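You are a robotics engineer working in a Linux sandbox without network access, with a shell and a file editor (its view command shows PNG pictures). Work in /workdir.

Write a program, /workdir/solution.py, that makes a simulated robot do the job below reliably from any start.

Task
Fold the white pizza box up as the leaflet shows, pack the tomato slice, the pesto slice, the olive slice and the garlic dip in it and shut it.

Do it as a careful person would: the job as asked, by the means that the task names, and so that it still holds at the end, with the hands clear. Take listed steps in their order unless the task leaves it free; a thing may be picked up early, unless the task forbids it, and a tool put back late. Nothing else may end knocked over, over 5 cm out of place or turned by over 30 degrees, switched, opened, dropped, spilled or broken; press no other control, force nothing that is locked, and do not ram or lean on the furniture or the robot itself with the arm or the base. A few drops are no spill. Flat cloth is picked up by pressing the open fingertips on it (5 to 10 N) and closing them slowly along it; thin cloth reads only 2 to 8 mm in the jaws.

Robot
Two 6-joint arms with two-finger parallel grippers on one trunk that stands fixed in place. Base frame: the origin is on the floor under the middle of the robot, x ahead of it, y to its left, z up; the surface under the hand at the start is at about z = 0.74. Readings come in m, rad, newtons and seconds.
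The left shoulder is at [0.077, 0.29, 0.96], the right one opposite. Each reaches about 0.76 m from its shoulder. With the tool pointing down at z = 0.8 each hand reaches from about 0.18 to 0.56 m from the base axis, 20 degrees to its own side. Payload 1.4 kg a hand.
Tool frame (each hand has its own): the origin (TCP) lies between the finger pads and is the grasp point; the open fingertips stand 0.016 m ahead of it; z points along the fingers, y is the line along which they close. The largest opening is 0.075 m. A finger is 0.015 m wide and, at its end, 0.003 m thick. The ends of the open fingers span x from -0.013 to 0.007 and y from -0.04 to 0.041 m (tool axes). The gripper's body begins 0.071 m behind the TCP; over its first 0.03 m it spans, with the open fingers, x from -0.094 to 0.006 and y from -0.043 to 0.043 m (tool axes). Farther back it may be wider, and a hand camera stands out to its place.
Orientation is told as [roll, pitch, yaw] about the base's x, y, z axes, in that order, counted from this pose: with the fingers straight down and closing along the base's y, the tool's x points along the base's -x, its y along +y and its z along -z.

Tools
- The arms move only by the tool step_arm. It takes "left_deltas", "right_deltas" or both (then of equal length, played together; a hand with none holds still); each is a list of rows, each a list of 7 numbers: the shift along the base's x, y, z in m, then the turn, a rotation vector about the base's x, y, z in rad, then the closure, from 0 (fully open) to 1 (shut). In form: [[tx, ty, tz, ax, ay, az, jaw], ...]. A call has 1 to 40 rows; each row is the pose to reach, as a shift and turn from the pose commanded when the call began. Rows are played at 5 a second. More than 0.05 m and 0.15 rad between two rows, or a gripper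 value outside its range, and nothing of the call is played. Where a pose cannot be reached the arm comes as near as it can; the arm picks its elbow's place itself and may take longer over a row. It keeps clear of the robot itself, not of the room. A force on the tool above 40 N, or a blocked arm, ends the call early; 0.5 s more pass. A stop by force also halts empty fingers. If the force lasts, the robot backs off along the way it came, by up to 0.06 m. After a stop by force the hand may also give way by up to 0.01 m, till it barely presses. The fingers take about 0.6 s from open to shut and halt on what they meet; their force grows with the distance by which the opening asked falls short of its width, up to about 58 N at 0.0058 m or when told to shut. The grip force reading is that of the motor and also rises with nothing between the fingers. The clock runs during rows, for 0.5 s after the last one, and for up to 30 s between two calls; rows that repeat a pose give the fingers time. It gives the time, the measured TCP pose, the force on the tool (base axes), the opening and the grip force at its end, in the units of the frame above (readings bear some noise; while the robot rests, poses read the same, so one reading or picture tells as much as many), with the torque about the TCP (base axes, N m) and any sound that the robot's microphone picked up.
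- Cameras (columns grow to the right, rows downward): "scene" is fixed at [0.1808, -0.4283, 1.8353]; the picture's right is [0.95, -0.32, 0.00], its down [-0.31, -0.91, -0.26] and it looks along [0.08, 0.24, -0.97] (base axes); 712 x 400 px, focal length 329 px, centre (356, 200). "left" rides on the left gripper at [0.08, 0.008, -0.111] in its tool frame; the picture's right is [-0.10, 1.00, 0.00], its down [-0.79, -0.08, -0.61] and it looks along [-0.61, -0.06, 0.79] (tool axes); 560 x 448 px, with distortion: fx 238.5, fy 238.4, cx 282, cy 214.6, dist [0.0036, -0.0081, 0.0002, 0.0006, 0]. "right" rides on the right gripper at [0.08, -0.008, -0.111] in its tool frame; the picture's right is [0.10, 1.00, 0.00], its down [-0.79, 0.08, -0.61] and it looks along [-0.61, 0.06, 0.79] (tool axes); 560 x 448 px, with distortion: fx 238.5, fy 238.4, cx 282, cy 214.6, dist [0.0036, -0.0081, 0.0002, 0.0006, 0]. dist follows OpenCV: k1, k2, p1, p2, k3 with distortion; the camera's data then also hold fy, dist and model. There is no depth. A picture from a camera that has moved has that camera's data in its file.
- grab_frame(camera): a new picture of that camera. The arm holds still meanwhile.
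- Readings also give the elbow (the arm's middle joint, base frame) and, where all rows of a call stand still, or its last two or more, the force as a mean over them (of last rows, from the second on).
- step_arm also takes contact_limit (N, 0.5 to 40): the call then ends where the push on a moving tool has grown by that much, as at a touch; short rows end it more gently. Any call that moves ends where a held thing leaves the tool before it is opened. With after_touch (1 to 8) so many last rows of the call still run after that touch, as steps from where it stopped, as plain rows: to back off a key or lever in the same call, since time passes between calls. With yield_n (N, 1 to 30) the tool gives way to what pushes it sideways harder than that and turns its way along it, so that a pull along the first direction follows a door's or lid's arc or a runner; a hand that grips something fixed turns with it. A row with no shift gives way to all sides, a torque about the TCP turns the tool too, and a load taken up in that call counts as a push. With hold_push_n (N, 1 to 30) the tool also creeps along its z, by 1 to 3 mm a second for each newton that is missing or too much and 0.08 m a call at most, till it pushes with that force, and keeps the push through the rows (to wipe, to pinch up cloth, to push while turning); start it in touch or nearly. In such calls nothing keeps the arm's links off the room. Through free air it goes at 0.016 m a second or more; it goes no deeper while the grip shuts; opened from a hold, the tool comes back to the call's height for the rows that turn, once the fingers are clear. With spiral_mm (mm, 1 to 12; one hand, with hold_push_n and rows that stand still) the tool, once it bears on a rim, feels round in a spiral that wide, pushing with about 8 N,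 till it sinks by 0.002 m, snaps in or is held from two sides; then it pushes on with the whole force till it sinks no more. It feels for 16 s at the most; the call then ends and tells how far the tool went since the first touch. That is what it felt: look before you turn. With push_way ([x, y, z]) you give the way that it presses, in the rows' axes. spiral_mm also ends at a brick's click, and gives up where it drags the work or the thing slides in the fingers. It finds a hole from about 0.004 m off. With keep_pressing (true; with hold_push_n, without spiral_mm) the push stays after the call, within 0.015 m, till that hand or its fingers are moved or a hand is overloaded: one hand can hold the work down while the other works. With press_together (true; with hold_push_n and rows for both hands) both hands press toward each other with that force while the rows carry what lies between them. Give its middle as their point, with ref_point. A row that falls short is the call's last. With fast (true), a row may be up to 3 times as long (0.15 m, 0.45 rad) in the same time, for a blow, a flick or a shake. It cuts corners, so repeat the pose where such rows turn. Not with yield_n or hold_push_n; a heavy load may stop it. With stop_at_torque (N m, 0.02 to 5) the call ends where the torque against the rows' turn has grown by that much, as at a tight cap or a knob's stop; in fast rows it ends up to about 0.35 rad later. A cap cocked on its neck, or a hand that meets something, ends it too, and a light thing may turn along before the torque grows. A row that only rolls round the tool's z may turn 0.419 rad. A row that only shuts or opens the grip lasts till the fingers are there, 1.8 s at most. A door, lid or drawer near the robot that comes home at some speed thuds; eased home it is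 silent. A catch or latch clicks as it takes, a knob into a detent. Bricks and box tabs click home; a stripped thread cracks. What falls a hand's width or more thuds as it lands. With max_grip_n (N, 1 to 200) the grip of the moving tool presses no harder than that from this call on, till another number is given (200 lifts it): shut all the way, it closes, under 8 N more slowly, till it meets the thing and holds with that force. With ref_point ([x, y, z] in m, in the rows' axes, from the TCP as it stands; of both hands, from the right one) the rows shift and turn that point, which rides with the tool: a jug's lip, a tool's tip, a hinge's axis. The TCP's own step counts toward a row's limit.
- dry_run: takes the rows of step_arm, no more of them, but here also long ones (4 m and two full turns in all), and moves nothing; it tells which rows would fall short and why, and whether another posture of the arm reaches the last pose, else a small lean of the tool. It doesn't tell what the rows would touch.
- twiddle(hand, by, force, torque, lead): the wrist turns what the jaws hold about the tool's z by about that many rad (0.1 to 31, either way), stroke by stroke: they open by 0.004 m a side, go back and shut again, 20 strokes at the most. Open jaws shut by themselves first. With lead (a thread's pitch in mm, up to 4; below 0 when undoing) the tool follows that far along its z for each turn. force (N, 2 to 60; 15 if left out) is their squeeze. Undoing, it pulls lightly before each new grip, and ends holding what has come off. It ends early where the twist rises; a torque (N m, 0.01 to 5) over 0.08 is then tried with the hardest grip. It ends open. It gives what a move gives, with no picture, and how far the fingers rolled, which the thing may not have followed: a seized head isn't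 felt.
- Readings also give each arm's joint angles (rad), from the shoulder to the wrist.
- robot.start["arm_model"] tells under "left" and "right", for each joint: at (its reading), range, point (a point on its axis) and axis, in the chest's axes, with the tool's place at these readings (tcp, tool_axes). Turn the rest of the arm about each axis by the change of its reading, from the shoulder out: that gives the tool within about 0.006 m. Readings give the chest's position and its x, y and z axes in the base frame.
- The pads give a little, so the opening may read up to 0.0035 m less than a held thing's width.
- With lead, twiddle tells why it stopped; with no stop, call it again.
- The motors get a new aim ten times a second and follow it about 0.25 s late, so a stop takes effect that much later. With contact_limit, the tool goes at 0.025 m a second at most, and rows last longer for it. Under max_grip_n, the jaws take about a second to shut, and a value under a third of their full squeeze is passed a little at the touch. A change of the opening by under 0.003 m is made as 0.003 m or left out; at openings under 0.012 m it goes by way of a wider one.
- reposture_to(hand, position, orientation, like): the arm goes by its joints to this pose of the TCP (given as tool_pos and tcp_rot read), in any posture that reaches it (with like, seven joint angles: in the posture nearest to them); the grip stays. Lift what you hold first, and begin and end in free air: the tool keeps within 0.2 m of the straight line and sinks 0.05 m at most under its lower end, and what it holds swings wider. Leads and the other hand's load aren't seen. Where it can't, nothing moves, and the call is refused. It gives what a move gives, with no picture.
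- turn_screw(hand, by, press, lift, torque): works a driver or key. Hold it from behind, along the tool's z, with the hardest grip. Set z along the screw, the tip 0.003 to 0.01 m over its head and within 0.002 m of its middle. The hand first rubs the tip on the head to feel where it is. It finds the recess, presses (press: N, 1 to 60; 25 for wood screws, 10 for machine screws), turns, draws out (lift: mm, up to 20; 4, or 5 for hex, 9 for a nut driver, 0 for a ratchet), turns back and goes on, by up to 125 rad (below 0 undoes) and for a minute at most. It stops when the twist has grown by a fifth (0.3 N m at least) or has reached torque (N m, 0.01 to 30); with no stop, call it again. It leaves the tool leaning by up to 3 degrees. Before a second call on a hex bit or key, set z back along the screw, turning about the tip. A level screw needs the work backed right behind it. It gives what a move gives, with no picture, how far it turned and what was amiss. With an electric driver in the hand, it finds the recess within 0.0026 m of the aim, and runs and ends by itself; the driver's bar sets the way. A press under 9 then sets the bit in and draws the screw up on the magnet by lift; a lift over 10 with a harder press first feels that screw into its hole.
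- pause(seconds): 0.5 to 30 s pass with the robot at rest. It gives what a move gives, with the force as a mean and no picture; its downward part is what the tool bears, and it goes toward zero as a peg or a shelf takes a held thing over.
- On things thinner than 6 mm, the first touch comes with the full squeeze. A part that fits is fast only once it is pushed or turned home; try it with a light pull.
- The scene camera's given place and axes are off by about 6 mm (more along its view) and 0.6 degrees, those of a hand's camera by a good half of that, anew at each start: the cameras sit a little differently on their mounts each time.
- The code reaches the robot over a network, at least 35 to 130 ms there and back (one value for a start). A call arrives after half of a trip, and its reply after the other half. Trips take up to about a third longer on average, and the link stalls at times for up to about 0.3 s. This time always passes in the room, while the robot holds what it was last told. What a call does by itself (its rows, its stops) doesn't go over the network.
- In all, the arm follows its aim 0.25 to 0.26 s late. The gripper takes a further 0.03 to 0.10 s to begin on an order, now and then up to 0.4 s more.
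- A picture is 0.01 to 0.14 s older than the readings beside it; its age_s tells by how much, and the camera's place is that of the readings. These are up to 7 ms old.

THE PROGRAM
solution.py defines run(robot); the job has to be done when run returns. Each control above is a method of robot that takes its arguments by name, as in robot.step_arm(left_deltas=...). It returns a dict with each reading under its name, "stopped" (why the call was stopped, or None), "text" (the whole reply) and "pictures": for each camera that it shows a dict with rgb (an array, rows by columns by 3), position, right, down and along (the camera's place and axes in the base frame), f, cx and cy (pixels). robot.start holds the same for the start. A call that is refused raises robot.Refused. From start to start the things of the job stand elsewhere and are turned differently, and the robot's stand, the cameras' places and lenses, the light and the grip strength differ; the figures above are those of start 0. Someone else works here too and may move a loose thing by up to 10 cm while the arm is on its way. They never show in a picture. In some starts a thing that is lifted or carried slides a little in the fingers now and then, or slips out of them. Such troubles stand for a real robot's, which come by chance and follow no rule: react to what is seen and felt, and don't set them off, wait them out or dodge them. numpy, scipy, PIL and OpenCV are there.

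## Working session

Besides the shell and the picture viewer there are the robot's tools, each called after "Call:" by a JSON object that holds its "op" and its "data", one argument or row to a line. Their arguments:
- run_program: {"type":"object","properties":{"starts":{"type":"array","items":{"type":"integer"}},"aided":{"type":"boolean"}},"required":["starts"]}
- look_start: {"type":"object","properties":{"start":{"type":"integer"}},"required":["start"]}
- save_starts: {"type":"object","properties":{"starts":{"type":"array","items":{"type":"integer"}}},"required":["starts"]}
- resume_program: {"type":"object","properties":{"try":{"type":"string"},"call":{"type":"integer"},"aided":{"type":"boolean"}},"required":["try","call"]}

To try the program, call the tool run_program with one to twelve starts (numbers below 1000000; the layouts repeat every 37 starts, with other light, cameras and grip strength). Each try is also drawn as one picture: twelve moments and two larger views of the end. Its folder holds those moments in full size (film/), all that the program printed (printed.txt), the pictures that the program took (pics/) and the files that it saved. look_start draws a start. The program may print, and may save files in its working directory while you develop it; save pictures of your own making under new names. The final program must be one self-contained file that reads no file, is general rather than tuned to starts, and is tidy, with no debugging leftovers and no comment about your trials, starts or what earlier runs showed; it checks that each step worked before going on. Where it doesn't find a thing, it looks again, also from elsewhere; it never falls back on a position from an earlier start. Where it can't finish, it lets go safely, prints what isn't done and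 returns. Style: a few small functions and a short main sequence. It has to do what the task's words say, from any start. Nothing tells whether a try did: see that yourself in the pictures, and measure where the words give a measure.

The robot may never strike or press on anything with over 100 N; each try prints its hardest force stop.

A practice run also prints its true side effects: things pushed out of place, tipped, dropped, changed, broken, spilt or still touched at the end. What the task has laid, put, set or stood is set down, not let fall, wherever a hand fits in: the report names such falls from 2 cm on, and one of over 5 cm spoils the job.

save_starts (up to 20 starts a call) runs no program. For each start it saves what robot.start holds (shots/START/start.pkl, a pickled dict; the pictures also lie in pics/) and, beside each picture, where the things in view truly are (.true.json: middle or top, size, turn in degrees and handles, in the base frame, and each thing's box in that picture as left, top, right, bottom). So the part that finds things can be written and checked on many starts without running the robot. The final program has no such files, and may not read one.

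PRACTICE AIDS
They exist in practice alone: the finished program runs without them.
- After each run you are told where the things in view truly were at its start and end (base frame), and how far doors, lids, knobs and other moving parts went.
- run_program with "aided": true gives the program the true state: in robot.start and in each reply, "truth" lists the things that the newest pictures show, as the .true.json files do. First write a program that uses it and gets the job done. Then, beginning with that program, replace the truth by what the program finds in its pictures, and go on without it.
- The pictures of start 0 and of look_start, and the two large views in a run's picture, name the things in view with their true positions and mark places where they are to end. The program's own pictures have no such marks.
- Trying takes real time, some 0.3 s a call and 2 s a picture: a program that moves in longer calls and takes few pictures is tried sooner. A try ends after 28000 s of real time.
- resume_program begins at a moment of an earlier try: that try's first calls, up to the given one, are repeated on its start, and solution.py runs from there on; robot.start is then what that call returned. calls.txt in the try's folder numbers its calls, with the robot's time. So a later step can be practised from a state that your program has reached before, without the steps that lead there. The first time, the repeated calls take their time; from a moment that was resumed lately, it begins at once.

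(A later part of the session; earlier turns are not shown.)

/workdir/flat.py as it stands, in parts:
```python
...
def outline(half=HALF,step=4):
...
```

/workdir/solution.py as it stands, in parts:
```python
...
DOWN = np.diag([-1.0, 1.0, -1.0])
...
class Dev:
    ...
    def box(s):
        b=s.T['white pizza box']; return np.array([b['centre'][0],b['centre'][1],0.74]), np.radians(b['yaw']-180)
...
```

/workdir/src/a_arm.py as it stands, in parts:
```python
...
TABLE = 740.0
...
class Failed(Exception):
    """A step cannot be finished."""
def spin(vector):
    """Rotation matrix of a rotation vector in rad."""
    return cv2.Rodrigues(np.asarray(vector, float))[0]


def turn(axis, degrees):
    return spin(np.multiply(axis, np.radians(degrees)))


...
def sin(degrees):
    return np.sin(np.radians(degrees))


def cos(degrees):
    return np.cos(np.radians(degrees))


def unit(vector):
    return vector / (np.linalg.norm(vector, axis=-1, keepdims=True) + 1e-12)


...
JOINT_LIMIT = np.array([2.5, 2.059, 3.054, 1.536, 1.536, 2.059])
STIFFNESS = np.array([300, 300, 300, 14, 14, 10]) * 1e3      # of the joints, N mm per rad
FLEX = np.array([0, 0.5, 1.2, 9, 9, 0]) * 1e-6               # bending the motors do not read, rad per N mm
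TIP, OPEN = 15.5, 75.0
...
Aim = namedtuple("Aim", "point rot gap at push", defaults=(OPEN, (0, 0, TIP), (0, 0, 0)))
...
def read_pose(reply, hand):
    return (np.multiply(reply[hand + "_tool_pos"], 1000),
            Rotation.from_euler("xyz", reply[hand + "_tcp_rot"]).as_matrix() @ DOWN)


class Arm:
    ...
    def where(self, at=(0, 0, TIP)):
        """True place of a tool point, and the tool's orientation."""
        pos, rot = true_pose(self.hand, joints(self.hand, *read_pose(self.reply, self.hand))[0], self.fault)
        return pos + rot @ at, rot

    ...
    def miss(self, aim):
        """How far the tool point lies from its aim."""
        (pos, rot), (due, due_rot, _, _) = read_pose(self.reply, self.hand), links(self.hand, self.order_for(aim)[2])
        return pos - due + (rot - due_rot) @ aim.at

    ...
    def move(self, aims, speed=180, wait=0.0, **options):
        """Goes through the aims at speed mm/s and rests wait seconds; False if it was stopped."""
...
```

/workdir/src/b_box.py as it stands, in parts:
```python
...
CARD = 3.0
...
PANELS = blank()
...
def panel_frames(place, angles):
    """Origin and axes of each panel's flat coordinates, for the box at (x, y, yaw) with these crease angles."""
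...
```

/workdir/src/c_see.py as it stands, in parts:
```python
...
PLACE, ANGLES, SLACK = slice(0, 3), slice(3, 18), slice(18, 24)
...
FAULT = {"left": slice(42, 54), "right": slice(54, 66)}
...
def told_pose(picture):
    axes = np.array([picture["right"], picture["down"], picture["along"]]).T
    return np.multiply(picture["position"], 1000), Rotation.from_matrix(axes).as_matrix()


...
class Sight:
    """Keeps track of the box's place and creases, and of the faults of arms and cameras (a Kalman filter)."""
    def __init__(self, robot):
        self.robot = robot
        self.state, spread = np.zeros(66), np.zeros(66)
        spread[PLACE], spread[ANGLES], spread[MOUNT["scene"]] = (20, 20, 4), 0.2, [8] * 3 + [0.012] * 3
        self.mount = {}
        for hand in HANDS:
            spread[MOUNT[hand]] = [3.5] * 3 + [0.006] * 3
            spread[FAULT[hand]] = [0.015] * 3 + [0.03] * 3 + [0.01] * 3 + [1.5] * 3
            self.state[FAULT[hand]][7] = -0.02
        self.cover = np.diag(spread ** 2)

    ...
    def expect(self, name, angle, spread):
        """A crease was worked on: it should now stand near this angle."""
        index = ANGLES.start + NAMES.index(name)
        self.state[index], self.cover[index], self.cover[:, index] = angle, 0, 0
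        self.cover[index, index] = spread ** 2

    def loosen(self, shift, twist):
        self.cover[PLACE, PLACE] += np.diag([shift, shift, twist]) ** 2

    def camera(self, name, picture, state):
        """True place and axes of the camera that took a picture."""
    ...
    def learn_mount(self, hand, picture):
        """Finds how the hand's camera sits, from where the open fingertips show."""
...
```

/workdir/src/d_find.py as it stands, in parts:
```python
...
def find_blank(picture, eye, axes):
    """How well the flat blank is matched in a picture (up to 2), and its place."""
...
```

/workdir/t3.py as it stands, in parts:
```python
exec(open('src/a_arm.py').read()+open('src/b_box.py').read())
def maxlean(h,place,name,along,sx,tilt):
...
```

```bash
cd /workdir/src && sed -i 's/= (20, 20, 4), 0.2/= (40, 40, 5), 0.2/' c_see.py && cat > e_job.py <<'EOF'


# ---------------------------------------------------------------- working at the box

REST = {"left": np.array([230.0, 330, 960]), "right": np.array([230.0, -400, 960])}


def facing(heading, lean=(0, 0, 0)):
    """Tool orientation: the camera looks toward heading, the hand leans along the vector lean (degrees long)."""
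    return spin(np.radians(np.cross(Z, lean))) @ turn(Z, heading) @ DOWN


class Job:
    """The robot's two arms, and what is known of the box."""

    def __init__(self, robot):
        self.robot, self.sight = robot, Sight(robot)
        self.arms = {hand: Arm(robot, hand, self.sight.state[FAULT[hand]]) for hand in HANDS}
        reply = robot.pause(seconds=0.5)
        for hand, arm in self.arms.items():
            arm.reply, arm.ordered = reply, read_pose(reply, hand)
            (eye, axes), (pos, rot) = told_pose(self.grab(hand)), arm.ordered
            self.sight.mount[hand] = rot.T @ (eye - pos), rot.T @ axes

    def grab(self, camera):
        return self.robot.grab_frame(camera=camera)["pictures"][camera]

    @property
    def yaw(self):
        return self.sight.state[2]

    def way(self, x, y, z=0):
        """A direction of the box frame in the base frame."""
        return turn(Z, self.yaw) @ (x, y, z)

    def at(self, x, y, z=0):
        """A point of the box frame in the base frame."""
        return np.r_[self.sight.state[:2], TABLE] + self.way(x, y, z)

    def look(self, hand, aims=()):
        """Moves the hand through the aims and updates the belief from its camera."""
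        if aims:
            self.arms[hand].move(aims, wait=0.2)
        picture = self.grab(hand)
        return picture, *self.sight.fit(hand, picture)

    def rest(self, hand):
        arm = self.arms[hand]
        point, rot = arm.where()
        rise = Aim(np.r_[point[:2], max(point[2], TABLE + 130)], rot, arm.ordered_gap)
        arm.move([rise] * int(arm.margin([rise]) > 0) + [Aim(REST[hand], facing(0))])


def view_of(arm, target, heading, pitch, distance):
    """An aim from which the hand's camera sees target in the clear part of its picture."""
    rot = facing(heading, -pitch * turn(Z, heading) @ X)
    return Aim(target - distance * rot @ unit(np.array([-0.3, 0, 1])), rot, at=(80, 0, -111))


def calibrate(job):
    """Finds the blank, then learns the faults of each arm from several views of it."""
    picture = job.grab("scene")
    score, job.sight.state[PLACE] = find_blank(picture, *told_pose(picture))
    job.sight.fit("scene", picture)
    job.rest("left")
    for hand, spots in (("right", ((0, 60), (0, -120))), ("left", ((0, 150), (0, 100)))):
        arm, seen = job.arms[hand], 0
        for i, (swing, pitch, side) in enumerate(((0, 10, 0), (75, 0, 20), (-75, 10, -20), (0, 40, 0), (75, 25, -20), (-75, 30, 20))):
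            target = job.at(*spots[i % 2])
            bearing = np.degrees(np.arctan2(*(target - SHOULDER[hand])[1::-1]))
            for lean in range(0, 60, 10):
                aim = view_of(arm, target, bearing + swing, pitch, 270)
                tilt = turn(turn(Z, bearing) @ Y, -lean) @ turn(turn(Z, bearing) @ X, side)
                aim = aim._replace(point=target + tilt @ (aim.point - target), rot=tilt @ aim.rot)
                if arm.margin([aim]) > 0.15 and (aim.point + aim.rot @ (-80, 0, 127))[2] > TABLE + 60:
                    picture = job.look(hand, [aim])[0]
                    if seen < 3:
                        job.sight.learn_mount(hand, picture)
                    seen += 1
                    break
        job.rest(hand)
EOF
cat > f_fold.py <<'EOF'


def pinch_gap(anchor, length, fold, lean):
    """Opening at which the outer finger touches a flap, with the inner fingertip `anchor` inside the crease."""
    if fold < 90 + lean:
        return anchor * cos(lean) + length * cos(fold - lean) + 1.5 * sin(fold - lean)
    return (anchor * sin(fold) + 1.5) / sin(fold - lean)


def pinch_aims(job, name, grasp, anchor):
    """Gives a function that makes the aims of a pinch across a crease."""
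    along, sense, tilt = grasp
    out = job.way(*PANELS[name].out)
    crease = np.cross(Z, out)
    point = job.at(*PANELS[name].hinge, CARD) + crease * along - out * anchor
    upright = turn(out, tilt) @ np.array([sense * crease, sense * out, -Z]).T

    def aim(lean, gap, height=0.0, press=0.0, squeeze=0.0):
        return Aim(point + Z * height, turn(crease, -lean) @ upright, gap - squeeze,
                   (-6 * np.sign(upright[2, 0].round(2)), -sense * (gap / 2 + 2), TIP), -press * Z)
    return aim


def best_grasp(job, name, anchor, lean, spots):
    def cost(grasp):
        aim = pinch_aims(job, name, grasp, anchor)
        margin = job.arms["right"].margin([aim(-3, OPEN, 60), aim(-3, OPEN, 0, 22), aim(lean, 40, 0, 22)])
        return abs(grasp[2]) / 200 + abs(grasp[0]) / 2000 - min(margin, 0.2) + 10 * (margin < 0.05)
    return min(((along, sense, tilt) for along in spots for sense in (1, -1) for tilt in range(-30, 31, 10)), key=cost)


def pinch(job, name, length, anchor, roll, close, grip, hold, spots=(0,), press=22, end=None):
    arm, fold = job.arms["right"], job.sight.angle(name)
    anchor = min(anchor, 69 - length * cos(fold))
    grasp = best_grasp(job, name, anchor, max(roll, close[1] if close else 0), spots)
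    aim = pinch_aims(job, name, grasp, anchor)
    rise = length * sin(fold)
    start = -3 if fold < 8 else 0
    arm.move([aim(start, OPEN, rise + 25)])
    arm.move([aim(start, OPEN, 3), aim(start, OPEN, 0, press)], speed=70, wait=0.2)
    level = arm.miss(aim(start, OPEN, 0, press))[2]
    note(job, f'{name} {fold:.0f} a={anchor:.0f} {grasp} level {level:.1f}', name)
    touch = pinch_gap(anchor, length, fold, start)
    path = [aim(start, gap, level, press) for gap in np.arange(OPEN, touch, -6)[1:]] + [aim(start, touch, level, press, 8)] * 3
    for lean in np.arange(start + 4, roll + 0.1, 4):
        fold = lean + np.degrees(np.arcsin(min(1, (anchor * sin(lean) + rise) / length)))
        gap = pinch_gap(anchor, length, fold, lean)
        path.append(aim(lean, gap, level, press, 8))
    if close:
        n = int((close[0] - fold) / 5) + 1
        for fold, lean in zip(np.linspace(fold, close[0], n), np.linspace(lean, close[1], n)):
            gap = pinch_gap(anchor, length, fold, lean)
            path.append(aim(lean, gap, level, press, 3))
    arm.move(path, max_grip_n=grip)
    note(job, f'  top due {fold:.0f} gap {gap:.0f} miss {arm.miss(path[-1]).round(0)}', name)
    if hold:
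        arm.move(path[-1:], wait=hold)
        note(job, '  held', name)
    arm.move([aim(lean, gap, level, press * 0.6) for gap in np.r_[np.arange(arm.gap + 3, OPEN, 8), OPEN, OPEN]]
             + [aim(lean, OPEN, 8), aim(0, OPEN, 12), aim(0, OPEN, 60)], speed=120)
    job.sight.expect(name, 0.55 * fold - 6, 12)
    job.sight.loosen(10, 3)
    job.look("right", [aim(0, OPEN, 110)])
EOF
cat > y_dev.py <<'EOF'


import pickle, os
np.set_printoptions(precision=1, suppress=True, linewidth=170)
TRUE = {n: n.replace('far', 'left').replace('near', 'right').replace('wing', 'lid wing').replace('flap', 'lid flap') for n in NAMES}
class Spy:
    def __init__(s, robot): s.r, s.start, s.Refused, s.T, s.n, s.last = robot, robot.start, robot.Refused, {}, 0, robot.start; s.upd(robot.start)
    def upd(s, r):
        s.T.update({t['name'].replace('white pizza box ', ''): t for t in r.get('truth') or []})
        s.fresh = {t['name'].replace('white pizza box ', '') for t in r.get('truth') or []}
        if 'left_tool_pos' in r: s.last = r
    def __getattr__(s, k):
        def call(**kw):
            r = getattr(s.r, k)(**kw); s.n += 1; s.upd(r)
            extra = [l[:170] for l in r['text'].split('\n') if k != 'grab_frame' and not l.startswith(('left_', 'right_', 'chest', 'time', 'stopped', 'stops so far')) and 'allow a turn' not in l and l.strip()]
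            if r.get('stopped') or extra: print('   !', s.n, (r.get('stopped') or '')[:110], *extra)
            return r
        return call
    def place(s):
        b = s.T.get('white pizza box')
        return np.array([b['centre'][0] * 1000, b['centre'][1] * 1000, b['yaw'] % 360 - 180]) if b else np.zeros(3)
    def angle(s, n): return s.T[TRUE[n]]['now'] if TRUE[n] in s.fresh and n != 'floor' else np.nan
def note(job, text, *names, hand='right'):
    s = job.robot; r = s.last
    print(text, '|', *[s.angle(n) for n in names], 'gap %.0f/%.0f' % (r[hand + '_finger_gap'] * 1000, r[hand + '_grip_force']), 'F', np.round(r[hand + '_force']).astype(int), 'box', s.place().round(0), s.T.get('white pizza box', {}).get('tilt') or '')
_fit = Sight.fit
FITS = []
def fit(self, name, picture):
    before = (self.state.copy(), self.cover.copy()); n, m = _fit(self, name, picture); s = self.robot
    true = np.array([s.angle(k) for k in NAMES]); err = self.state[ANGLES] - true
    FITS.append((name, picture, before, self.mount, s.place(), true)); pickle.dump(FITS[-1], open('fit_%03d.pkl' % s.n, 'wb'))
    if not QUIET[0] or np.nanmax(np.r_[0, abs(err)]) > 6: print('   see', s.n, name, len(n), m.sum(), 'err', self.state[PLACE] - s.place(), {k: (round(t), round(e)) for k, t, e in zip(NAMES, true.tolist(), err.tolist()) if abs(e) > 3})
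    return n, m
Sight.fit = fit
QUIET = [True]
def save(job, tag):
    print('CHECKPOINT', tag, 'call', job.robot.n)
    pickle.dump(dict(state=job.sight.state, cover=job.sight.cover, mount=job.sight.mount, n=job.robot.n, extra={k: v for k, v in job.__dict__.items() if k not in ('robot', 'sight', 'arms')},
                     arms={h: (a.ordered, a.ordered_gap, {k: v for k, v in a.reply.items() if k != 'pictures'}) for h, a in job.arms.items()}), open('ck_%s.pkl' % tag, 'wb'))
def load(robot, path):
    c = pickle.load(open('/workdir/runs/' + path + '.pkl', 'rb')); job = Job.__new__(Job); job.robot = Spy(robot); job.sight = Sight(job.robot); job.robot.n = c['n']
    job.sight.state[:], job.sight.cover, job.sight.mount = c['state'], c['cover'], c['mount']; job.arms = {}; job.__dict__.update(c['extra'])
    for h in HANDS:
        a = job.arms[h] = Arm.__new__(Arm); a.robot, a.hand, a.fault = job.robot, h, job.sight.state[FAULT[h]]; a.ordered, a.ordered_gap, a.reply = c['arms'][h]
    return job
EOF
cd /workdir && cat > mk.sh <<'EOF'
#!/bin/bash
cat /workdir/src/[a-w]_*.py /workdir/src/y_dev.py /workdir/$1 > /workdir/solution.py && python3 -m py_compile /workdir/solution.py
EOF
chmod +x mk.sh; cat > x1.py <<'EOF'
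def run(robot):
    job=Job(Spy(robot)); calibrate(job); save(job,'cal'); QUIET[0]=False
    for name,L,spots in (('far side',53.5,(-40,0,40)),):
        pinch(job,name,L,15,33,None,13,0,spots)
        pinch(job,name,L,25,40,None,10,3,spots)
        pinch(job,name,L,30,24,(125,35),13,4,spots)
        pinch(job,name,L,45,4,(145,42),14,6,spots)
EOF
./mk.sh x1.py
```

```text
(no output)
```

Call:
{"op": "run_program", "data": {
  "starts": [3],
  "aided": true
}}

```text
start 3: the program ran to its end; ended at 167 s after 60 calls; force stops 1, the hardest at 43 N; side effects: none; picture: runs/028_start3/film.png
truly, at the start (base frame, m): white pizza box middle [0.371, -0.167, 0.741], turned 173.0 degrees; tomato slice middle [0.384, 0.117, 0.749], turned 44.0 degrees; white pizza box inside top [0.371, -0.169, 0.743], turned 173.0 degrees; pesto slice middle [0.499, 0.233, 0.749], turned 179.0 degrees; olive slice middle [0.355, 0.332, 0.749], turned -27.0 degrees; garlic dip middle [0.623, 0.24, 0.751], turned -133.0 degrees; white pizza box right front ear middle [0.268, -0.032, 0.741], turned to -0.0 degrees (shut 90.0, open 0.0); white pizza box right side middle [0.254, -0.153, 0.741], turned to -0.0 degrees (shut 90.0, open 0.0); white pizza box front wall middle [0.386, -0.045, 0.741], turned to -0.0 degrees (shut 90.0, open 0.0); white pizza box wall top middle [0.389, -0.015, 0.741], turned to -0.0 degrees (shut 90.0, open 0.0); white pizza box inner wall middle [0.393, 0.014, 0.741], turned to -0.0 degrees (shut 90.0, open 0.0); white pizza box right back ear middle [0.24, -0.275, 0.741], turned to 0.0 degrees (shut 90.0, open 0.0); white pizza box left front ear middle [0.503, -0.06, 0.741], turned to -0.0 degrees (shut 90.0, open 0.0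); white pizza box back wall middle [0.357, -0.29, 0.741], turned to -0.0 degrees (shut 90.0, open 0.0); white pizza box left side middle [0.489, -0.181, 0.741], turned to 0.0 degrees (shut 90.0, open 0.0); white pizza box left back ear middle [0.474, -0.303, 0.741], turned to 0.0 degrees (shut 90.0, open 0.0)
truly, at the end (base frame, m): white pizza box middle [0.341, -0.169, 0.741], turned 176.0 degrees; tomato slice middle [0.384, 0.117, 0.749], turned 44.0 degrees; white pizza box inside top [0.341, -0.171, 0.743], turned 176.0 degrees; pesto slice middle [0.499, 0.233, 0.749], turned 179.0 degrees; olive slice middle [0.355, 0.332, 0.749], turned -27.0 degrees; garlic dip middle [0.623, 0.24, 0.751], turned -133.0 degrees; white pizza box left side middle [0.44, -0.177, 0.767], turned to 72.1 degrees (shut 90.0, open 0.0); white pizza box left back ear middle [0.432, -0.299, 0.767], turned to -0.6 degrees (shut 90.0, open 0.0); white pizza box left front ear middle [0.449, -0.054, 0.767], turned to -0.6 degrees (shut 90.0, open 0.0); white pizza box back wall middle [0.332, -0.292, 0.741], turned to 0.0 degrees (shut 90.0, open 0.0); white pizza box front wall middle [0.35, -0.046, 0.742], turned to 0.0 degrees (shut 90.0, open 0.0); white pizza box wall top middle [0.352, -0.017, 0.742], turned to -0.0 degrees (shut 90.0, open 0.0); white pizza box inner wall middle [0.354, 0.013, 0.742], turned to 0.0 degrees (shut 90.0, open 0.0); white pizza box right side middle [0.223, -0.161, 0.742], turned to 0.1 degrees (shut 90.0, open 0.0); white pizza box left lid wing middle [0.431, -0.421, 0.742], turned to 0.1 degrees (shut 90.0, open 0.0); white pizza box right back ear middle [0.214, -0.283, 0.742], turned to 0.1 degrees (shut 90.0, open 0.0)
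truly, parts that move: white pizza box right front ear turns from 90 (shut) to 0 (open) degrees: -0 at the start, -0 to 0.1 on the way, 0.1 at the end; white pizza box right side turns from 90 (shut) to 0 (open) degrees: -0 at the start, -0 to 0.1 on the way, 0.1 at the end; white pizza box front wall turns from 90 (shut) to 0 (open) degrees: -0 at the start, -0 to 0.4 on the way, 0 at the end; white pizza box wall top turns from 90 (shut) to 0 (open) degrees: -0 at the start, -0 to -0 on the way, -0 at the end; white pizza box inner wall turns from 90 (shut) to 0 (open) degrees: -0 at the start, -0 to -0 on the way, 0 at the end; white pizza box right back ear turns from 90 (shut) to 0 (open) degrees: 0 at the start, 0 to 0.1 on the way, 0.1 at the end; white pizza box left front ear turns from 90 (shut) to 0 (open) degrees: -0 at the start, -0.7 to -0 on the way, -0.6 at the end; white pizza box back wall turns from 90 (shut) to 0 (open) degrees: -0 at the start, -0 to 0.2 on the way, 0 at the end
CHECKPOINT cal call 33
far side -0 a=15 (0, -1, 0) level -1.3 | 0.0 gap 74/0 F [-2  2 27] box [ 371. -167.   -7.] 
  top due 42 gap 66 miss [ 2. -1. -2.] | 42.6 gap 59/4 F [-1  2 26] box [ 373. -167.   -7.] 
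   see 39 right 199 111 err [ 1.6 -1.2 -0.2] {}
far side 18 a=18 (0, -1, 0) level -1.4 | 15.8 gap 75/0 F [ 0  0 27] box [ 372. -168.   -7.] 
  top due 71 gap 60 miss [ 1.  1. -1.] | 64.6 gap 54/7 F [-1  1 24] box [ 371. -168.   -7.] 
  held | 64.6 gap 54/6 F [ 0  0 24] box [ 371. -168.   -7.] 
   see 46 right 200 111 err [ 2.  -1.  -0.8] {}
far side 35 a=25 (0, -1, 0) level -1.0 | 34.1 gap 75/0 F [ 0  0 24] box [ 369. -168.   -6.] 
  top due 125 gap 22 miss [8. 2. 2.] | 107.3 gap 24/0 F [ 6 -1 17] box [ 366. -168.   -6.] 
  held | 111.1 gap 20/0 F [ 5 -2 17] box [ 366. -168.   -6.] 
   see 53 right 201 113 err [ 2.7 -1.5 -0.7] {}
far side 63 a=45 (0, -1, 0) level -1.7 | 62.9 gap 75/0 F [ 0  0 27] box [ 362. -168.   -6.] 
   ! 56 stopped in row 18 (right hand): the held thing left the tool; the commanded pose is now the measured one
  top due 145 gap 28 miss [14.  3. 12.] | 122.1 gap 24/1 F [1 0 5] box [ 358. -168.   -6.] 
   ! 57 stopped in row 5 (right hand): the force on the tool passed its limit at 43 N (the readings are from after the
  held | 121.2 gap 24/1 F [ 0 -1  4] box [ 353. -168.   -5.] 
   see 60 right 209 130 err [ 1.9 -0.6 -0.5] {}
```

```bash
cd /workdir/src && sed -i 's/np.array(\[300, 300, 300, 14, 14, 10\])/np.array([360, 360, 360, 14, 14, 10])/' a_arm.py && python3 - <<'EOF'
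s=open('b_box.py').read()
s+='''

def hand_points(gap):
    """Points on the gripper and its camera, in the tool frame."""
    points = [(x, y, z) for x in np.linspace(-94, 6, 5) for y in (-45, 0, 45) for z in (-71, -101)]
    points += [(x, y, z) for x in (-73, -44, -15, 30) for y in (-25, 25) for z in (-130, -180)]
    points += [(x, y, z) for x in (65, 100) for y in (-22, 22) for z in (-105, -135)]
    for z, back, thick in ((0, -20, 7), (-22, -40, 13), (-39, -60, 19), (-54, -94, 24)):
        points += [(x, s * (gap / 2 + thick), z) for x in (back, back / 2, 6) for s in (1, -1)]
    return np.array(points, float)


def distance_to(points, panel, origin, frame):
    """Distances of points from a panel's middle plane, within its outline."""
    local = (points - origin) @ frame
    outward = unit(np.roll(panel.corners, -1, 0) - panel.corners)[:, ::-1] * (1, -1)
    outward = outward * np.sign(cv2.contourArea(panel.corners, True))
    beyond = np.sum((local[:, None, :2] - panel.corners) * outward, -1).max(1)
    return np.hypot(np.maximum(beyond, 0), local[:, 2])
'''
open('b_box.py','w').write(s)
s=open('e_job.py').read()
s=s.replace('''    def rest(self, hand):''','''    def room(self, aims, besides=()):
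        """Least distance of the hand, beyond its fingertips, from the table and from the box's panels."""
        points = np.vstack([aim.point + (hand_points(aim.gap) - aim.at) @ aim.rot.T for aim in aims])
        frames = zip(PANELS.items(), *panel_frames(self.sight.state[PLACE], self.sight.state[ANGLES]))
        return min(points[:, 2].min() - TABLE, *(distance_to(points, panel, origin, frame).min()
                                                 for (name, panel), origin, frame in frames if name not in besides))

    def rest(self, hand):''')
open('e_job.py','w').write(s)
EOF
cat > f_fold.py <<'EOF'


# ---------------------------------------------------------------- creasing a panel that lies on the table

PRESS = 21.0


def pinch_gap(anchor, length, fold, lean):
    """Opening at which the outer finger touches a panel's edge, with the inner fingertip `anchor` inside the crease."""
    return anchor * cos(lean) + length * cos(fold - lean) + 1.5 * sin(fold - lean)


def pinch_aims(job, name, grasp):
    """Gives a function that makes the aims of a pinch across a crease."""
    along, sense, tilt = grasp
    out = job.way(*PANELS[name].out)
    crease = np.cross(Z, out)
    point = job.at(*PANELS[name].hinge, CARD) + crease * along
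    upright = turn(out, tilt) @ np.array([sense * crease, sense * out, -Z]).T

    def aim(anchor, lean, gap, height=0.0, press=0.0, squeeze=0.0):
        return Aim(point - out * anchor + Z * height, turn(crease, -lean) @ upright, max(0, gap - squeeze),
                   (-6 * np.sign(upright[2, 0].round(2)), -sense * (gap / 2 + 2), TIP), -press * Z)
    return aim


def best_pinch(job, name, path):
    """The aims of the pinch that best keeps the poses path(aim) in reach and clear of the box."""
    def cost(grasp):
        aims = path(pinch_aims(job, name, grasp))
        margin, room = job.arms["right"].margin(aims), job.room(aims[1:], (name, "wall top"))
        return abs(grasp[2]) / 300 + abs(grasp[0]) / 1000 - min(margin, 0.2) - min(room, 8) / 20 + 10 * (margin < 0.03)

    spots = (-25, 0, 20) if "wing" in name else (-50, -25, 0, 25, 50)
    grasp = min(((along, sense, tilt) for along in spots for sense in (1, -1) for tilt in range(-30, 31, 10)), key=cost)
    aims = path(pinch_aims(job, name, grasp))
    print('   grasp', grasp, round(job.arms["right"].margin(aims), 2), round(job.room(aims[1:], (name, "wall top")), 1))
    return pinch_aims(job, name, grasp)


def pinch_up(job, aim, name, length, fold, anchor, roll, grip):
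    """Holds the card down with the inner finger and rolls the panel's edge up with the outer one."""
    arm, rise, start = job.arms["right"], length * sin(fold), -3 if fold < 8 else 0
    pressed = aim(anchor, start, OPEN, 0, PRESS)
    arm.move([aim(anchor, start, OPEN, 80)])
    arm.move([aim(anchor, start, OPEN, 3), pressed], speed=90, wait=0.2)
    level, gap = arm.miss(pressed)[2], pinch_gap(anchor, length, fold, start)
    path = [aim(anchor, start, g, level, PRESS) for g in np.arange(OPEN, gap, -6)[1:]]
    path += [aim(anchor, start, gap, level, PRESS, 14)] * 3
    for lean in np.arange(start + 4, roll + 0.1, 4):
        fold = lean + np.degrees(np.arcsin(min(1, (anchor * sin(lean) + rise) / length)))
        gap = pinch_gap(anchor, length, fold, lean) - 3
        path.append(aim(anchor, lean, gap, level, PRESS, 14))
    arm.move(path, max_grip_n=grip)
    note(job, f'{name} a={anchor:.0f} level {level:.1f} due {fold:.0f}/{gap:.0f} miss {arm.miss(path[-1]).round(0)}', name)
    return fold, level, path[-1]


def nudge(job, name, length, fold):
    """One stroke that leaves a low panel standing somewhat higher."""
    arm, anchor = job.arms["right"], min(15 if fold < 8 else 20, 69 - length * cos(fold))
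    roll, grip = (33, 13) if fold < 8 else (40, 10)
    aim = best_pinch(job, name, lambda aim: [aim(anchor, 0, OPEN, 80), aim(anchor, -3, OPEN, 0, PRESS), aim(anchor, roll, 55, 0, PRESS)])
    top, level, last = pinch_up(job, aim, name, length, fold, anchor, roll, grip)
    if fold >= 8:
        arm.move([last], wait=4)
    arm.move([aim(anchor, roll, gap, level, PRESS * 0.6) for gap in np.r_[np.arange(arm.gap + 3, OPEN, 8), OPEN, OPEN]]
             + [aim(anchor, roll, OPEN, 8), aim(anchor, 0, OPEN, 12), aim(anchor, 0, OPEN, 60)], speed=120)
    return aim, 0.75 * top - 15


def overbend(job, name, length, fold, bend, hold=9):
    """Shuts the jaws on a panel that stands partly up, and holds it bent well past upright."""
    arm, anchor, roll = job.arms["right"], min(22, 69 - length * cos(fold)), max(0, 4 * round((62 - fold) / 5))

    def clamp(aim, lean, gap=CARD, out=0):
        held = aim(-1.5, lean, gap, -1.5, 0, 6 * (gap == CARD))
        return held._replace(at=(held.at[0], 0, held.at[2] + 9 + out))

    aim = best_pinch(job, name, lambda aim: [aim(anchor, 0, OPEN, 80), aim(anchor, 0, OPEN, 0, PRESS), clamp(aim, bend - 89)])
    level = pinch_up(job, aim, name, length, fold, anchor, roll, 13)[1]
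    arm.move([aim(anchor * min(1, gap / 30), roll, gap, level, PRESS * min(1, gap / 30 + 0.2), 8)
              for gap in np.r_[np.arange(arm.gap - 4, CARD, -4), CARD, CARD, CARD]])
    note(job, '  shut', name)
    if arm.gap > 12:
        arm.move([aim(anchor, roll, OPEN, 10), aim(anchor, 0, OPEN, 60)], speed=100)
        return aim, fold
    arm.move([clamp(aim, roll, 8)._replace(gap=6)], wait=0.6)
    arm.move([clamp(aim, roll)] * 3 + [clamp(aim, lean) for lean in np.linspace(roll, bend - 89, 8)], max_grip_n=40, wait=hold)
    note(job, f'  bent miss {arm.miss(clamp(aim, bend - 89)).round(0)}', name)
    back = 0.6 * bend - 90
    arm.move([clamp(aim, lean) for lean in np.linspace(bend - 89, back, 8)] + [clamp(aim, back, 30)] * 3 + [clamp(aim, 0, 30, 60)])
    return aim, 0.6 * bend


def crease(job, name, length, bend):
    for _ in range(7):
        fold = job.sight.angle(name)
        if fold > 0.6 * bend - 5:
            return
        aim, due = nudge(job, name, length, fold) if fold < 27 else overbend(job, name, length, fold, bend)
        job.sight.expect(name, due, 12)
        job.sight.loosen(10, 3)
        job.look("right", [aim(20, 0, OPEN, 110)])
        note(job, f' -> {job.sight.angle(name):.0f}', name)
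    raise Failed(f"the {name} does not stay up")


def drag(job, goal, hand="right"):
    arm = job.arms[hand]
    for _ in range(5):
        place = job.sight.state[PLACE].copy()
        if np.hypot(*(goal - place)[:2]) < 8 and abs(goal - place)[2] < 2.5:
            return

        def aim(share, height, press=0, grasp=None):
            x, y, yaw = place + share * (goal - place)
            pull = np.r_[unit((goal - place)[:2]) * 0.35 * (0 < share), -1]
            return Aim(np.array([x, y, TABLE + CARD + height]) + turn(Z, yaw) @ (-30, -40, 0), facing(yaw), push=press * pull)
        arm.move([aim(0, 60)])
        arm.move([aim(0, 3), aim(0, 0, 10)], speed=90, wait=0.2)
        level = arm.miss(aim(0, 0, 10))[2]
        arm.move([aim(s, level, 10) for s in np.linspace(0.01, 1, 6)], speed=60, wait=0.2)
        note(job, f'drag level {level:.1f} miss {arm.miss(aim(1, level, 10))}')
        arm.move([aim(1, 2), aim(1, 20)], speed=60)
        job.sight.state[PLACE] = goal
        job.sight.loosen(15, 4)
        job.look(hand, [aim(1, 130)])
EOF
cd /workdir && cat > x1.py <<'EOF'
def run(robot):
    job=Job(Spy(robot)); calibrate(job)
    job.grab('scene'); t=job.robot.T['tomato slice']; L=job.arms['left']; p=np.array(t['centre'])*1000; p[2]=TABLE+5
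    R=facing(t['yaw']-90); L.move([Aim(p+80*Z,R),Aim(p,R)]); L.move([Aim(p,R,0)],max_grip_n=4,wait=1); note(job,'tomato',hand='left')
    q=np.array([270,260,p[2]]); R2=facing(0); L.move([Aim(p+60*Z,R,0),Aim(q+60*Z,R2,0),Aim(q,R2,0)],speed=120); L.move([Aim(q,R2)]*3+[Aim(q+80*Z,R2)]); job.rest('left')
    drag(job,np.array([350,-110,-5])); save(job,'drag')
    crease(job,'far side',53.5,146); crease(job,'near side',53.5,146); save(job,'sides')
EOF
./mk.sh x1.py
```

```text
(no output)
```

Call:
{"op": "run_program", "data": {
  "starts": [3],
  "aided": true
}}

```text
start 3: the program crashed; ended at 244 s after 99 calls; force stops 1, the hardest at 40 N; side effects: none; picture: runs/029_start3/film.png
truly, at the start (base frame, m): white pizza box middle [0.371, -0.167, 0.741], turned 173.0 degrees; tomato slice middle [0.384, 0.117, 0.749], turned 44.0 degrees; white pizza box inside top [0.371, -0.169, 0.743], turned 173.0 degrees; pesto slice middle [0.499, 0.233, 0.749], turned 179.0 degrees; olive slice middle [0.355, 0.332, 0.749], turned -27.0 degrees; garlic dip middle [0.623, 0.24, 0.751], turned -133.0 degrees; white pizza box right front ear middle [0.268, -0.032, 0.741], turned to -0.0 degrees (shut 90.0, open 0.0); white pizza box right side middle [0.254, -0.153, 0.741], turned to -0.0 degrees (shut 90.0, open 0.0); white pizza box front wall middle [0.386, -0.045, 0.741], turned to -0.0 degrees (shut 90.0, open 0.0); white pizza box wall top middle [0.389, -0.015, 0.741], turned to -0.0 degrees (shut 90.0, open 0.0); white pizza box inner wall middle [0.393, 0.014, 0.741], turned to -0.0 degrees (shut 90.0, open 0.0); white pizza box right back ear middle [0.24, -0.275, 0.741], turned to 0.0 degrees (shut 90.0, open 0.0); white pizza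 box left front ear middle [0.503, -0.06, 0.741], turned to -0.0 degrees (shut 90.0, open 0.0); white pizza box back wall middle [0.357, -0.29, 0.741], turned to -0.0 degrees (shut 90.0, open 0.0); white pizza box left side middle [0.489, -0.181, 0.741], turned to 0.0 degrees (shut 90.0, open 0.0); white pizza box left back ear middle [0.474, -0.303, 0.741], turned to 0.0 degrees (shut 90.0, open 0.0)
truly, at the end (base frame, m): white pizza box middle [0.324, -0.118, 0.741], turned 178.0 degrees; tomato slice middle [0.268, 0.259, 0.749], turned 89.0 degrees; white pizza box inside top [0.323, -0.12, 0.743], turned 178.0 degrees; pesto slice middle [0.499, 0.233, 0.749], turned 179.0 degrees; olive slice middle [0.355, 0.332, 0.749], turned -27.0 degrees; garlic dip middle [0.623, 0.24, 0.751], turned -133.0 degrees; white pizza box left side middle [0.431, -0.122, 0.763], turned to 53.2 degrees (shut 90.0, open 0.0); white pizza box left front ear middle [0.436, 0.0, 0.763], turned to 0.0 degrees (shut 90.0, open 0.0); white pizza box left back ear middle [0.426, -0.245, 0.763], turned to 0.2 degrees (shut 90.0, open 0.0); white pizza box front wall middle [0.328, 0.005, 0.742], turned to 0.1 degrees (shut 90.0, open 0.0); white pizza box back wall middle [0.319, -0.241, 0.741], turned to -0.0 degrees (shut 90.0, open 0.0); white pizza box wall top middle [0.33, 0.035, 0.742], turned to -0.0 degrees (shut 90.0, open 0.0); white pizza box inner wall middle [0.331, 0.064, 0.742], turned to -0.0 degrees (shut 90.0, open 0.0); white pizza box right side middle [0.205, -0.114, 0.742], turned to 0.1 degrees (shut 90.0, open 0.0); white pizza box left lid wing middle [0.422, -0.367, 0.742], turned to 0.1 degrees (shut 90.0, open 0.0); white pizza box right front ear middle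 [0.21, 0.009, 0.742], turned to 0.1 degrees (shut 90.0, open 0.0)
truly, parts that move: white pizza box right front ear turns from 90 (shut) to 0 (open) degrees: -0 at the start, -0 to 0.1 on the way, 0.1 at the end; white pizza box right side turns from 90 (shut) to 0 (open) degrees: -0 at the start, -0 to 0.1 on the way, 0.1 at the end; white pizza box front wall turns from 90 (shut) to 0 (open) degrees: -0 at the start, -0 to 0.3 on the way, 0.1 at the end; white pizza box wall top turns from 90 (shut) to 0 (open) degrees: -0 at the start, -0 to -0 on the way, -0 at the end; white pizza box inner wall turns from 90 (shut) to 0 (open) degrees: -0 at the start, -0 to -0 on the way, -0 at the end; white pizza box right back ear turns from 90 (shut) to 0 (open) degrees: 0 at the start, 0 to 0.2 on the way, 0.2 at the end; white pizza box left front ear turns from 90 (shut) to 0 (open) degrees: -0 at the start, -0 to -0 on the way, 0 at the end; white pizza box back wall turns from 90 (shut) to 0 (open) degrees: -0 at the start, -0 to 0.2 on the way, -0 at the end
 -0.2 miss [ 2.9 -0.1  0.2] | gap 75/0 F [ 1 -3  7] box [ 354. -123.   -5.] 
drag level -0.5 miss [ 1.8 -1.   0.1] | gap 75/0 F [ 2 -3  9] box [ 351. -114.   -5.] 
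CHECKPOINT drag call 51
   grasp (0, -1, 0) 0.41 11.8
far side a=15 level -0.7 due 42/63 miss [ 3.  4. -2.] | 13.7 gap 50/0 F [ 3  0 16] box [ 349. -114.   -5.] 
 -> 16 | 13.7 gap 75/0 F [ 0 -1 -1] box [ 347. -115.   -4.] 
   grasp (0, -1, 0) 0.42 10.2
   ! 60 stopped in row 13 (right hand): the force on the tool passed its limit at 40 N (the readings are from after th
far side a=18 level -1.0 due 69/58 miss [9. 5. 5.] | 23.5 gap 43/0 F [-1  0  1] box [ 340. -114.   -4.] 
 -> 26 | 23.5 gap 75/0 F [ 1  0 -1] box [ 336. -116.   -3.] 
   grasp (0, -1, 0) 0.46 10.2
far side a=20 level -1.8 due 83/53 miss [-3. -2. -2.] | 80.9 gap 51/6 F [-3 -1 26] box [ 336. -116.   -3.] 
 -> 45 | 43.8 gap 75/0 F [-1  0  0] box [ 334. -116.   -3.] 
   grasp (0, -1, 0) 0.47 7.5
far side a=22 level -1.7 due 64/53 miss [-10.   1.  -3.] | 75.7 gap 45/0 F [-1  3 29] box [ 334. -116.   -3.] 
  shut | 98.5 gap 25/9 F [-4  4 24] box [ 334. -116.   -3.] 
 -> 52 | 52.2 gap 75/0 F [ 0  1 -1] box [ 332. -117.   -3.] 
   grasp (0, -1, 0) 0.48 7.5
far side a=22 level -1.6 due 66/48 miss [-11.   0.  -2.] | 80.1 gap 36/1 F [ 0  1 28] box [ 332. -117.   -3.] 
  shut | 94.5 gap 24/8 F [-3  2 20] box [ 332. -117.   -3.] 
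 -> 53 | 52.6 gap 75/0 F [ 0  0 -2] box [ 330. -117.   -3.] 
   grasp (0, -1, 0) 0.48 7.5
far side a=22 level -1.7 due 67/48 miss [-8. -0. -2.] | 73.5 gap 41/0 F [ 0  0 28] box [ 330. -117.   -3.] 
  shut | 94.4 gap 23/9 F [-2  3 22] box [ 330. -117.   -3.] 
 -> 53 | 52.9 gap 75/0 F [ 0 -1 -2] box [ 325. -118.   -2.] 
   grasp (0, -1, 0) 0.49 7.5
far side a=22 level -2.0 due 67/47 miss [-8. -0. -1.] | 72.5 gap 45/4 F [-1  3 29] box [ 326. -118.   -2.] 
  shut | 94.5 gap 25/10 F [-3  2 22] box [ 326. -118.   -2.] 
 -> 54 | 53.2 gap 75/0 F [-1  0 -1] box [ 324. -118.   -2.] 
Traceback (most recent call last):
  File "solution.py", line 774, in run
    crease(job,'far side',53.5,146); crease(job,'near side',53.5,146); save(job,'sides')
    ~~~~~~^^^^^^^^^^^^^^^^^^^^^^^^^
  File "solution.py", line 700, in crease
    raise Failed(f"the {name} does not stay up")
<run_path>.Failed: the far side does not stay up
```

```bash
cd /workdir/src && head -8 ../runs/029_start3/printed.txt; python3 - <<'EOF'
s=open('f_fold.py').read()
a=s.index('def pinch_up'); b=s.index('def crease(')
s=s[:a]+'''def nudge(job, name, length, fold):
    """Holds the card down with the inner finger and rolls the panel's edge up with the outer one."""
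    arm, flat = job.arms["right"], fold < 8
    anchor, rise = min(15 if flat else 22, 69 - length * cos(fold)), length * sin(fold)
    start, roll, grip = (-3, 37, 11) if flat else (0, 44, 9)
    aim = best_pinch(job, name, lambda aim: [aim(anchor, 0, OPEN, 80), aim(anchor, start, OPEN, 0, PRESS),
                                             aim(anchor, roll, 55, 0, PRESS)])
    pressed = aim(anchor, start, OPEN, 0, PRESS)
    arm.move([aim(anchor, start, OPEN, 80)])
    arm.move([aim(anchor, start, OPEN, 3), pressed], speed=90, wait=0.2)
    level, gap = arm.miss(pressed)[2], pinch_gap(anchor, length, fold, start)
    path = [aim(anchor, start, g, level, PRESS) for g in np.arange(OPEN, gap, -6)[1:]]
    path += [aim(anchor, start, gap, level, PRESS, 9)] * 3
    for lean in np.arange(start + 4, roll + 0.1, 4):
        top = lean + np.degrees(np.arcsin(min(1, (anchor * sin(lean) + rise) / length)))
        path.append(aim(anchor, lean, pinch_gap(anchor, length, top, lean) - 2, level, PRESS, 9))
    arm.move(path, max_grip_n=grip, wait=0 if flat else 4)
    note(job, f'{name} a={anchor:.0f} level {level:.1f} due {top:.0f}/{path[-1].gap + 11:.0f} miss {arm.miss(path[-1]).round(0)}', name)
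    arm.move([aim(anchor, roll, gap, level, PRESS * 0.6) for gap in np.r_[np.arange(arm.gap + 3, OPEN, 8), OPEN, OPEN]]
             + [aim(anchor, roll, OPEN, 8), aim(anchor, 0, OPEN, 12), aim(anchor, 0, OPEN, 60)], speed=120)
    return aim, 0.7 * top - 14


def overbend(job, name, length, fold, bend, hold=9):
    """Shuts the jaws on a panel that stands partly up, and holds it bent well past upright."""
    arm, wide = job.arms["right"], max(30, length * cos(fold) + 20)

    def clamp(aim, lean, gap=0, out=0):
        held = aim(-1.5, lean, gap, -1.5)
        return held._replace(at=(held.at[0], 0, held.at[2] + 9 + out))

    aim = best_pinch(job, name, lambda aim: [aim(10, 0, wide, 80), aim(10, 0, wide, 2), clamp(aim, bend - 89)])
    arm.move([aim(10, 0, wide, 80)])
    arm.move([aim(10, 0, wide, 2)], speed=90)
    arm.move([aim(np.clip(gap - wide + 10, 1, 10), 0, gap, 2) for gap in np.arange(wide, 0, -4)]
             + [aim(1, 0, CARD, 2, 0, CARD)] * 3, max_grip_n=35)
    note(job, '  shut', name)
    if arm.gap > 8:
        arm.move([aim(10, 0, wide, 4)] * 2 + [aim(10, 0, wide, 60)], speed=100)
        return aim, fold
    arm.move([clamp(aim, lean)._replace(point=clamp(aim, lean).point - Z * 5.5 * max(0, 1 - lean / 30))
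              for lean in np.linspace(0, bend - 89, 10)], wait=hold)
    note(job, f'  bent miss {arm.miss(clamp(aim, bend - 89)).round(0)}', name)
    back = 0.6 * bend - 90
    arm.move([clamp(aim, lean) for lean in np.linspace(bend - 89, back, 8)] + [clamp(aim, back, 30)] * 3 + [clamp(aim, 0, 30, 60)])
    return aim, 0.6 * bend


'''+s[b:]
s=s.replace("if fold < 27 else","if fold < 41 else")
s=s.replace("TIP), -press * Z)","TIP), -press * (Z + out * 0.16 * (squeeze > 0)))")
open('f_fold.py','w').write(s)
EOF
cd /workdir && cat > x1.py <<'EOF'
def run(robot):
    job=load(robot,'029_start3/ck_drag')
    crease(job,'far side',53.5,146); crease(job,'near side',53.5,146); save(job,'sides')
EOF
./mk.sh x1.py; sed -n 48,54p runs/029_start3/calls.txt | cut -c1-150
```

```text
tomato | gap 42/4 F [0 1 0] box [ 371. -167.   -7.] 
drag level -0.2 miss [ 2.9 -0.1  0.2] | gap 75/0 F [ 1 -3  7] box [ 354. -123.   -5.] 
drag level -0.5 miss [ 1.8 -1.   0.1] | gap 75/0 F [ 2 -3  9] box [ 351. -114.   -5.] 
CHECKPOINT drag call 51
   grasp (0, -1, 0) 0.41 11.8
far side a=15 level -0.7 due 42/63 miss [ 3.  4. -2.] | 13.7 gap 50/0 F [ 3  0 16] box [ 349. -114.   -5.] 
 -> 16 | 13.7 gap 75/0 F [ 0 -1 -1] box [ 347. -115.   -4.] 
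   grasp (0, -1, 0) 0.42 10.2
48 134.5 s step_arm
49 135.8 s step_arm
50 137.4 s step_arm
51 137.5 s grab_frame
52 142.9 s step_arm
53 145.2 s step_arm
54 153.2 s step_arm
```

Call:
{"op": "resume_program", "data": {
  "try": "029_start3",
  "call": 51,
  "aided": true
}}

```text
start 3: the program crashed; ended at 322 s after 68 calls; force stops 0; side effects: none; picture: runs/030_start3/film.png
truly, at the start (base frame, m): white pizza box middle [0.371, -0.167, 0.741], turned 173.0 degrees; tomato slice middle [0.384, 0.117, 0.749], turned 44.0 degrees; white pizza box inside top [0.371, -0.169, 0.743], turned 173.0 degrees; pesto slice middle [0.499, 0.233, 0.749], turned 179.0 degrees; olive slice middle [0.355, 0.332, 0.749], turned -27.0 degrees; garlic dip middle [0.623, 0.24, 0.751], turned -133.0 degrees; white pizza box right front ear middle [0.268, -0.032, 0.741], turned to -0.0 degrees (shut 90.0, open 0.0); white pizza box right side middle [0.254, -0.153, 0.741], turned to -0.0 degrees (shut 90.0, open 0.0); white pizza box front wall middle [0.386, -0.045, 0.741], turned to -0.0 degrees (shut 90.0, open 0.0); white pizza box wall top middle [0.389, -0.015, 0.741], turned to -0.0 degrees (shut 90.0, open 0.0); white pizza box inner wall middle [0.393, 0.014, 0.741], turned to -0.0 degrees (shut 90.0, open 0.0); white pizza box right back ear middle [0.24, -0.275, 0.741], turned to 0.0 degrees (shut 90.0, open 0.0); white pizza box left front ear middle [0.503, -0.06, 0.741], turned to -0.0 degrees (shut 90.0, open 0.0); white pizza box back wall middle [0.357, -0.29, 0.741], turned to -0.0 degrees (shut 90.0, open 0.0); white pizza box left side middle [0.489, -0.181, 0.741], turned to 0.0 degrees (shut 90.0, open 0.0); white pizza box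 left back ear middle [0.474, -0.303, 0.741], turned to 0.0 degrees (shut 90.0, open 0.0)
truly, at the end (base frame, m): white pizza box middle [0.334, -0.116, 0.742], turned 176.0 degrees; tomato slice middle [0.268, 0.259, 0.749], turned 89.0 degrees; white pizza box inside top [0.334, -0.118, 0.743], turned 176.0 degrees; pesto slice middle [0.499, 0.233, 0.749], turned 179.0 degrees; olive slice middle [0.355, 0.332, 0.749], turned -27.0 degrees; garlic dip middle [0.623, 0.24, 0.751], turned -133.0 degrees; white pizza box right side middle [0.216, -0.109, 0.742], turned to 0.3 degrees (shut 90.0, open 0.0); white pizza box right back ear middle [0.209, -0.231, 0.742], turned to 0.0 degrees (shut 90.0, open 0.0); white pizza box right front ear middle [0.224, 0.013, 0.742], turned to 0.1 degrees (shut 90.0, open 0.0); white pizza box back wall middle [0.327, -0.239, 0.742], turned to -0.1 degrees (shut 90.0, open 0.0); white pizza box front wall middle [0.342, 0.007, 0.742], turned to 0.0 degrees (shut 90.0, open 0.0); white pizza box left side middle [0.428, -0.122, 0.768], turned to 84.5 degrees (shut 90.0, open 0.0); white pizza box wall top middle [0.344, 0.037, 0.742], turned to -0.0 degrees (shut 90.0, open 0.0); white pizza box left back ear middle [0.424, -0.244, 0.768], turned to -5.9 degrees (shut 90.0, open 0.0); white pizza box left front ear middle [0.439, 0.0, 0.768], turned to -6.0 degrees (shut 90.0, open 0.0); white pizza box inner wall middle [0.346, 0.066, 0.742], turned to -0.0 degrees (shut 90.0, open 0.0)
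truly, parts that move: white pizza box right front ear turns from 90 (shut) to 0 (open) degrees: -0 at the start, -0 to 0.2 on the way, 0.1 at the end; white pizza box right side turns from 90 (shut) to 0 (open) degrees: -0 at the start, -0 to 0.5 on the way, 0.3 at the end; white pizza box front wall turns from 90 (shut) to 0 (open) degrees: -0 at the start, -0 to 0.1 on the way, 0 at the end; white pizza box wall top turns from 90 (shut) to 0 (open) degrees: -0 at the start, -0.1 to -0 on the way, -0 at the end; white pizza box inner wall turns from 90 (shut) to 0 (open) degrees: -0 at the start, -0 to -0 on the way, -0 at the end; white pizza box right back ear turns from 90 (shut) to 0 (open) degrees: 0 at the start, 0 to 0.2 on the way, 0 at the end; white pizza box left front ear turns from 90 (shut) to 0 (open) degrees: -0 at the start, -17.1 to -0 on the way, -6 at the end; white pizza box back wall turns from 90 (shut) to 0 (open) degrees: -0 at the start, -0.1 to 0.1 on the way, -0.1 at the end
ox [ 334. -116.   -4.] 
   grasp (0, 1, 0) 0.26 9.2
near side a=18 level 67.2 due 77/59 miss [76. 17. 35.] | 0.3 gap 48/0 F [-2 -1  0] box [ 334. -116.   -4.] 
   see 89 right 219 109 err [ 0.4 -0.7  0.1] {'far front ear': (-6, 6), 'far back ear': (-6, 6), 'near side': (0, 22)}
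 -> 23 | 0.3 gap 75/0 F [ 0  0 -2] box [ 334. -116.   -4.] 
   grasp (0, 1, 0) 0.26 9.2
near side a=20 level 67.0 due 84/56 miss [76. 18. 35.] | 0.3 gap 46/0 F [-1 -1  0] box [ 334. -116.   -4.] 
   see 95 right 219 106 err [-0.4 -1.3  0. ] {'far front ear': (-6, 6), 'far back ear': (-6, 6), 'near side': (0, 23)}
 -> 23 | 0.3 gap 74/0 F [-1 -2 -1] box [ 334. -116.   -4.] 
   grasp (0, 1, 0) 0.26 9.2
near side a=20 level 67.9 due 85/56 miss [77. 18. 36.] | 0.3 gap 46/0 F [-1 -1  0] box [ 334. -116.   -4.] 
   see 101 right 222 111 err [-0.6 -0.4  0.2] {'far front ear': (-6, 6), 'far back ear': (-6, 6), 'near side': (0, 23)}
 -> 23 | 0.3 gap 74/0 F [1 0 1] box [ 334. -116.   -4.] 
   grasp (0, 1, 0) 0.26 9.2
near side a=20 level 68.1 due 85/56 miss [77. 17. 36.] | 0.3 gap 45/0 F [-2 -1  0] box [ 334. -116.   -4.] 
   see 107 right 222 104 err [-0.1 -1.   0.1] {'far front ear': (-6, 6), 'far back ear': (-6, 6), 'near side': (0, 23)}
 -> 24 | 0.3 gap 75/0 F [1 2 1] box [ 334. -116.   -4.] 
   grasp (0, 1, 0) 0.26 9.2
near side a=20 level 67.3 due 85/56 miss [77. 16. 34.] | 0.3 gap 44/0 F [-2  0  1] box [ 334. -116.   -4.] 
   see 113 right 222 107 err [-0.2 -1.6  0. ] {'far front ear': (-6, 6), 'far back ear': (-6, 6), 'near side': (0, 24)}
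 -> 24 | 0.3 gap 75/0 F [1 1 1] box [ 334. -116.   -4.] 
   grasp (0, 1, 0) 0.26 9.2
near side a=20 level 67.0 due 86/55 miss [78. 17. 35.] | 0.3 gap 44/0 F [-1 -1  0] box [ 334. -116.   -4.] 
   see 119 right 222 105 err [-0.8 -0.7  0.2] {'far front ear': (-6, 6), 'far back ear': (-6, 6), 'near side': (0, 23)}
 -> 23 | 0.3 gap 75/0 F [ 0  0 -1] box [ 334. -116.   -4.] 
Traceback (most recent call last):
  File "solution.py", line 763, in run
    crease(job,'far side',53.5,146); crease(job,'near side',53.5,146); save(job,'sides')
                                     ~~~~~~^^^^^^^^^^^^^^^^^^^^^^^^^^
  File "solution.py", line 693, in crease
    raise Failed(f"the {name} does not stay up")
<run_path>.Failed: the near side does not stay up
```

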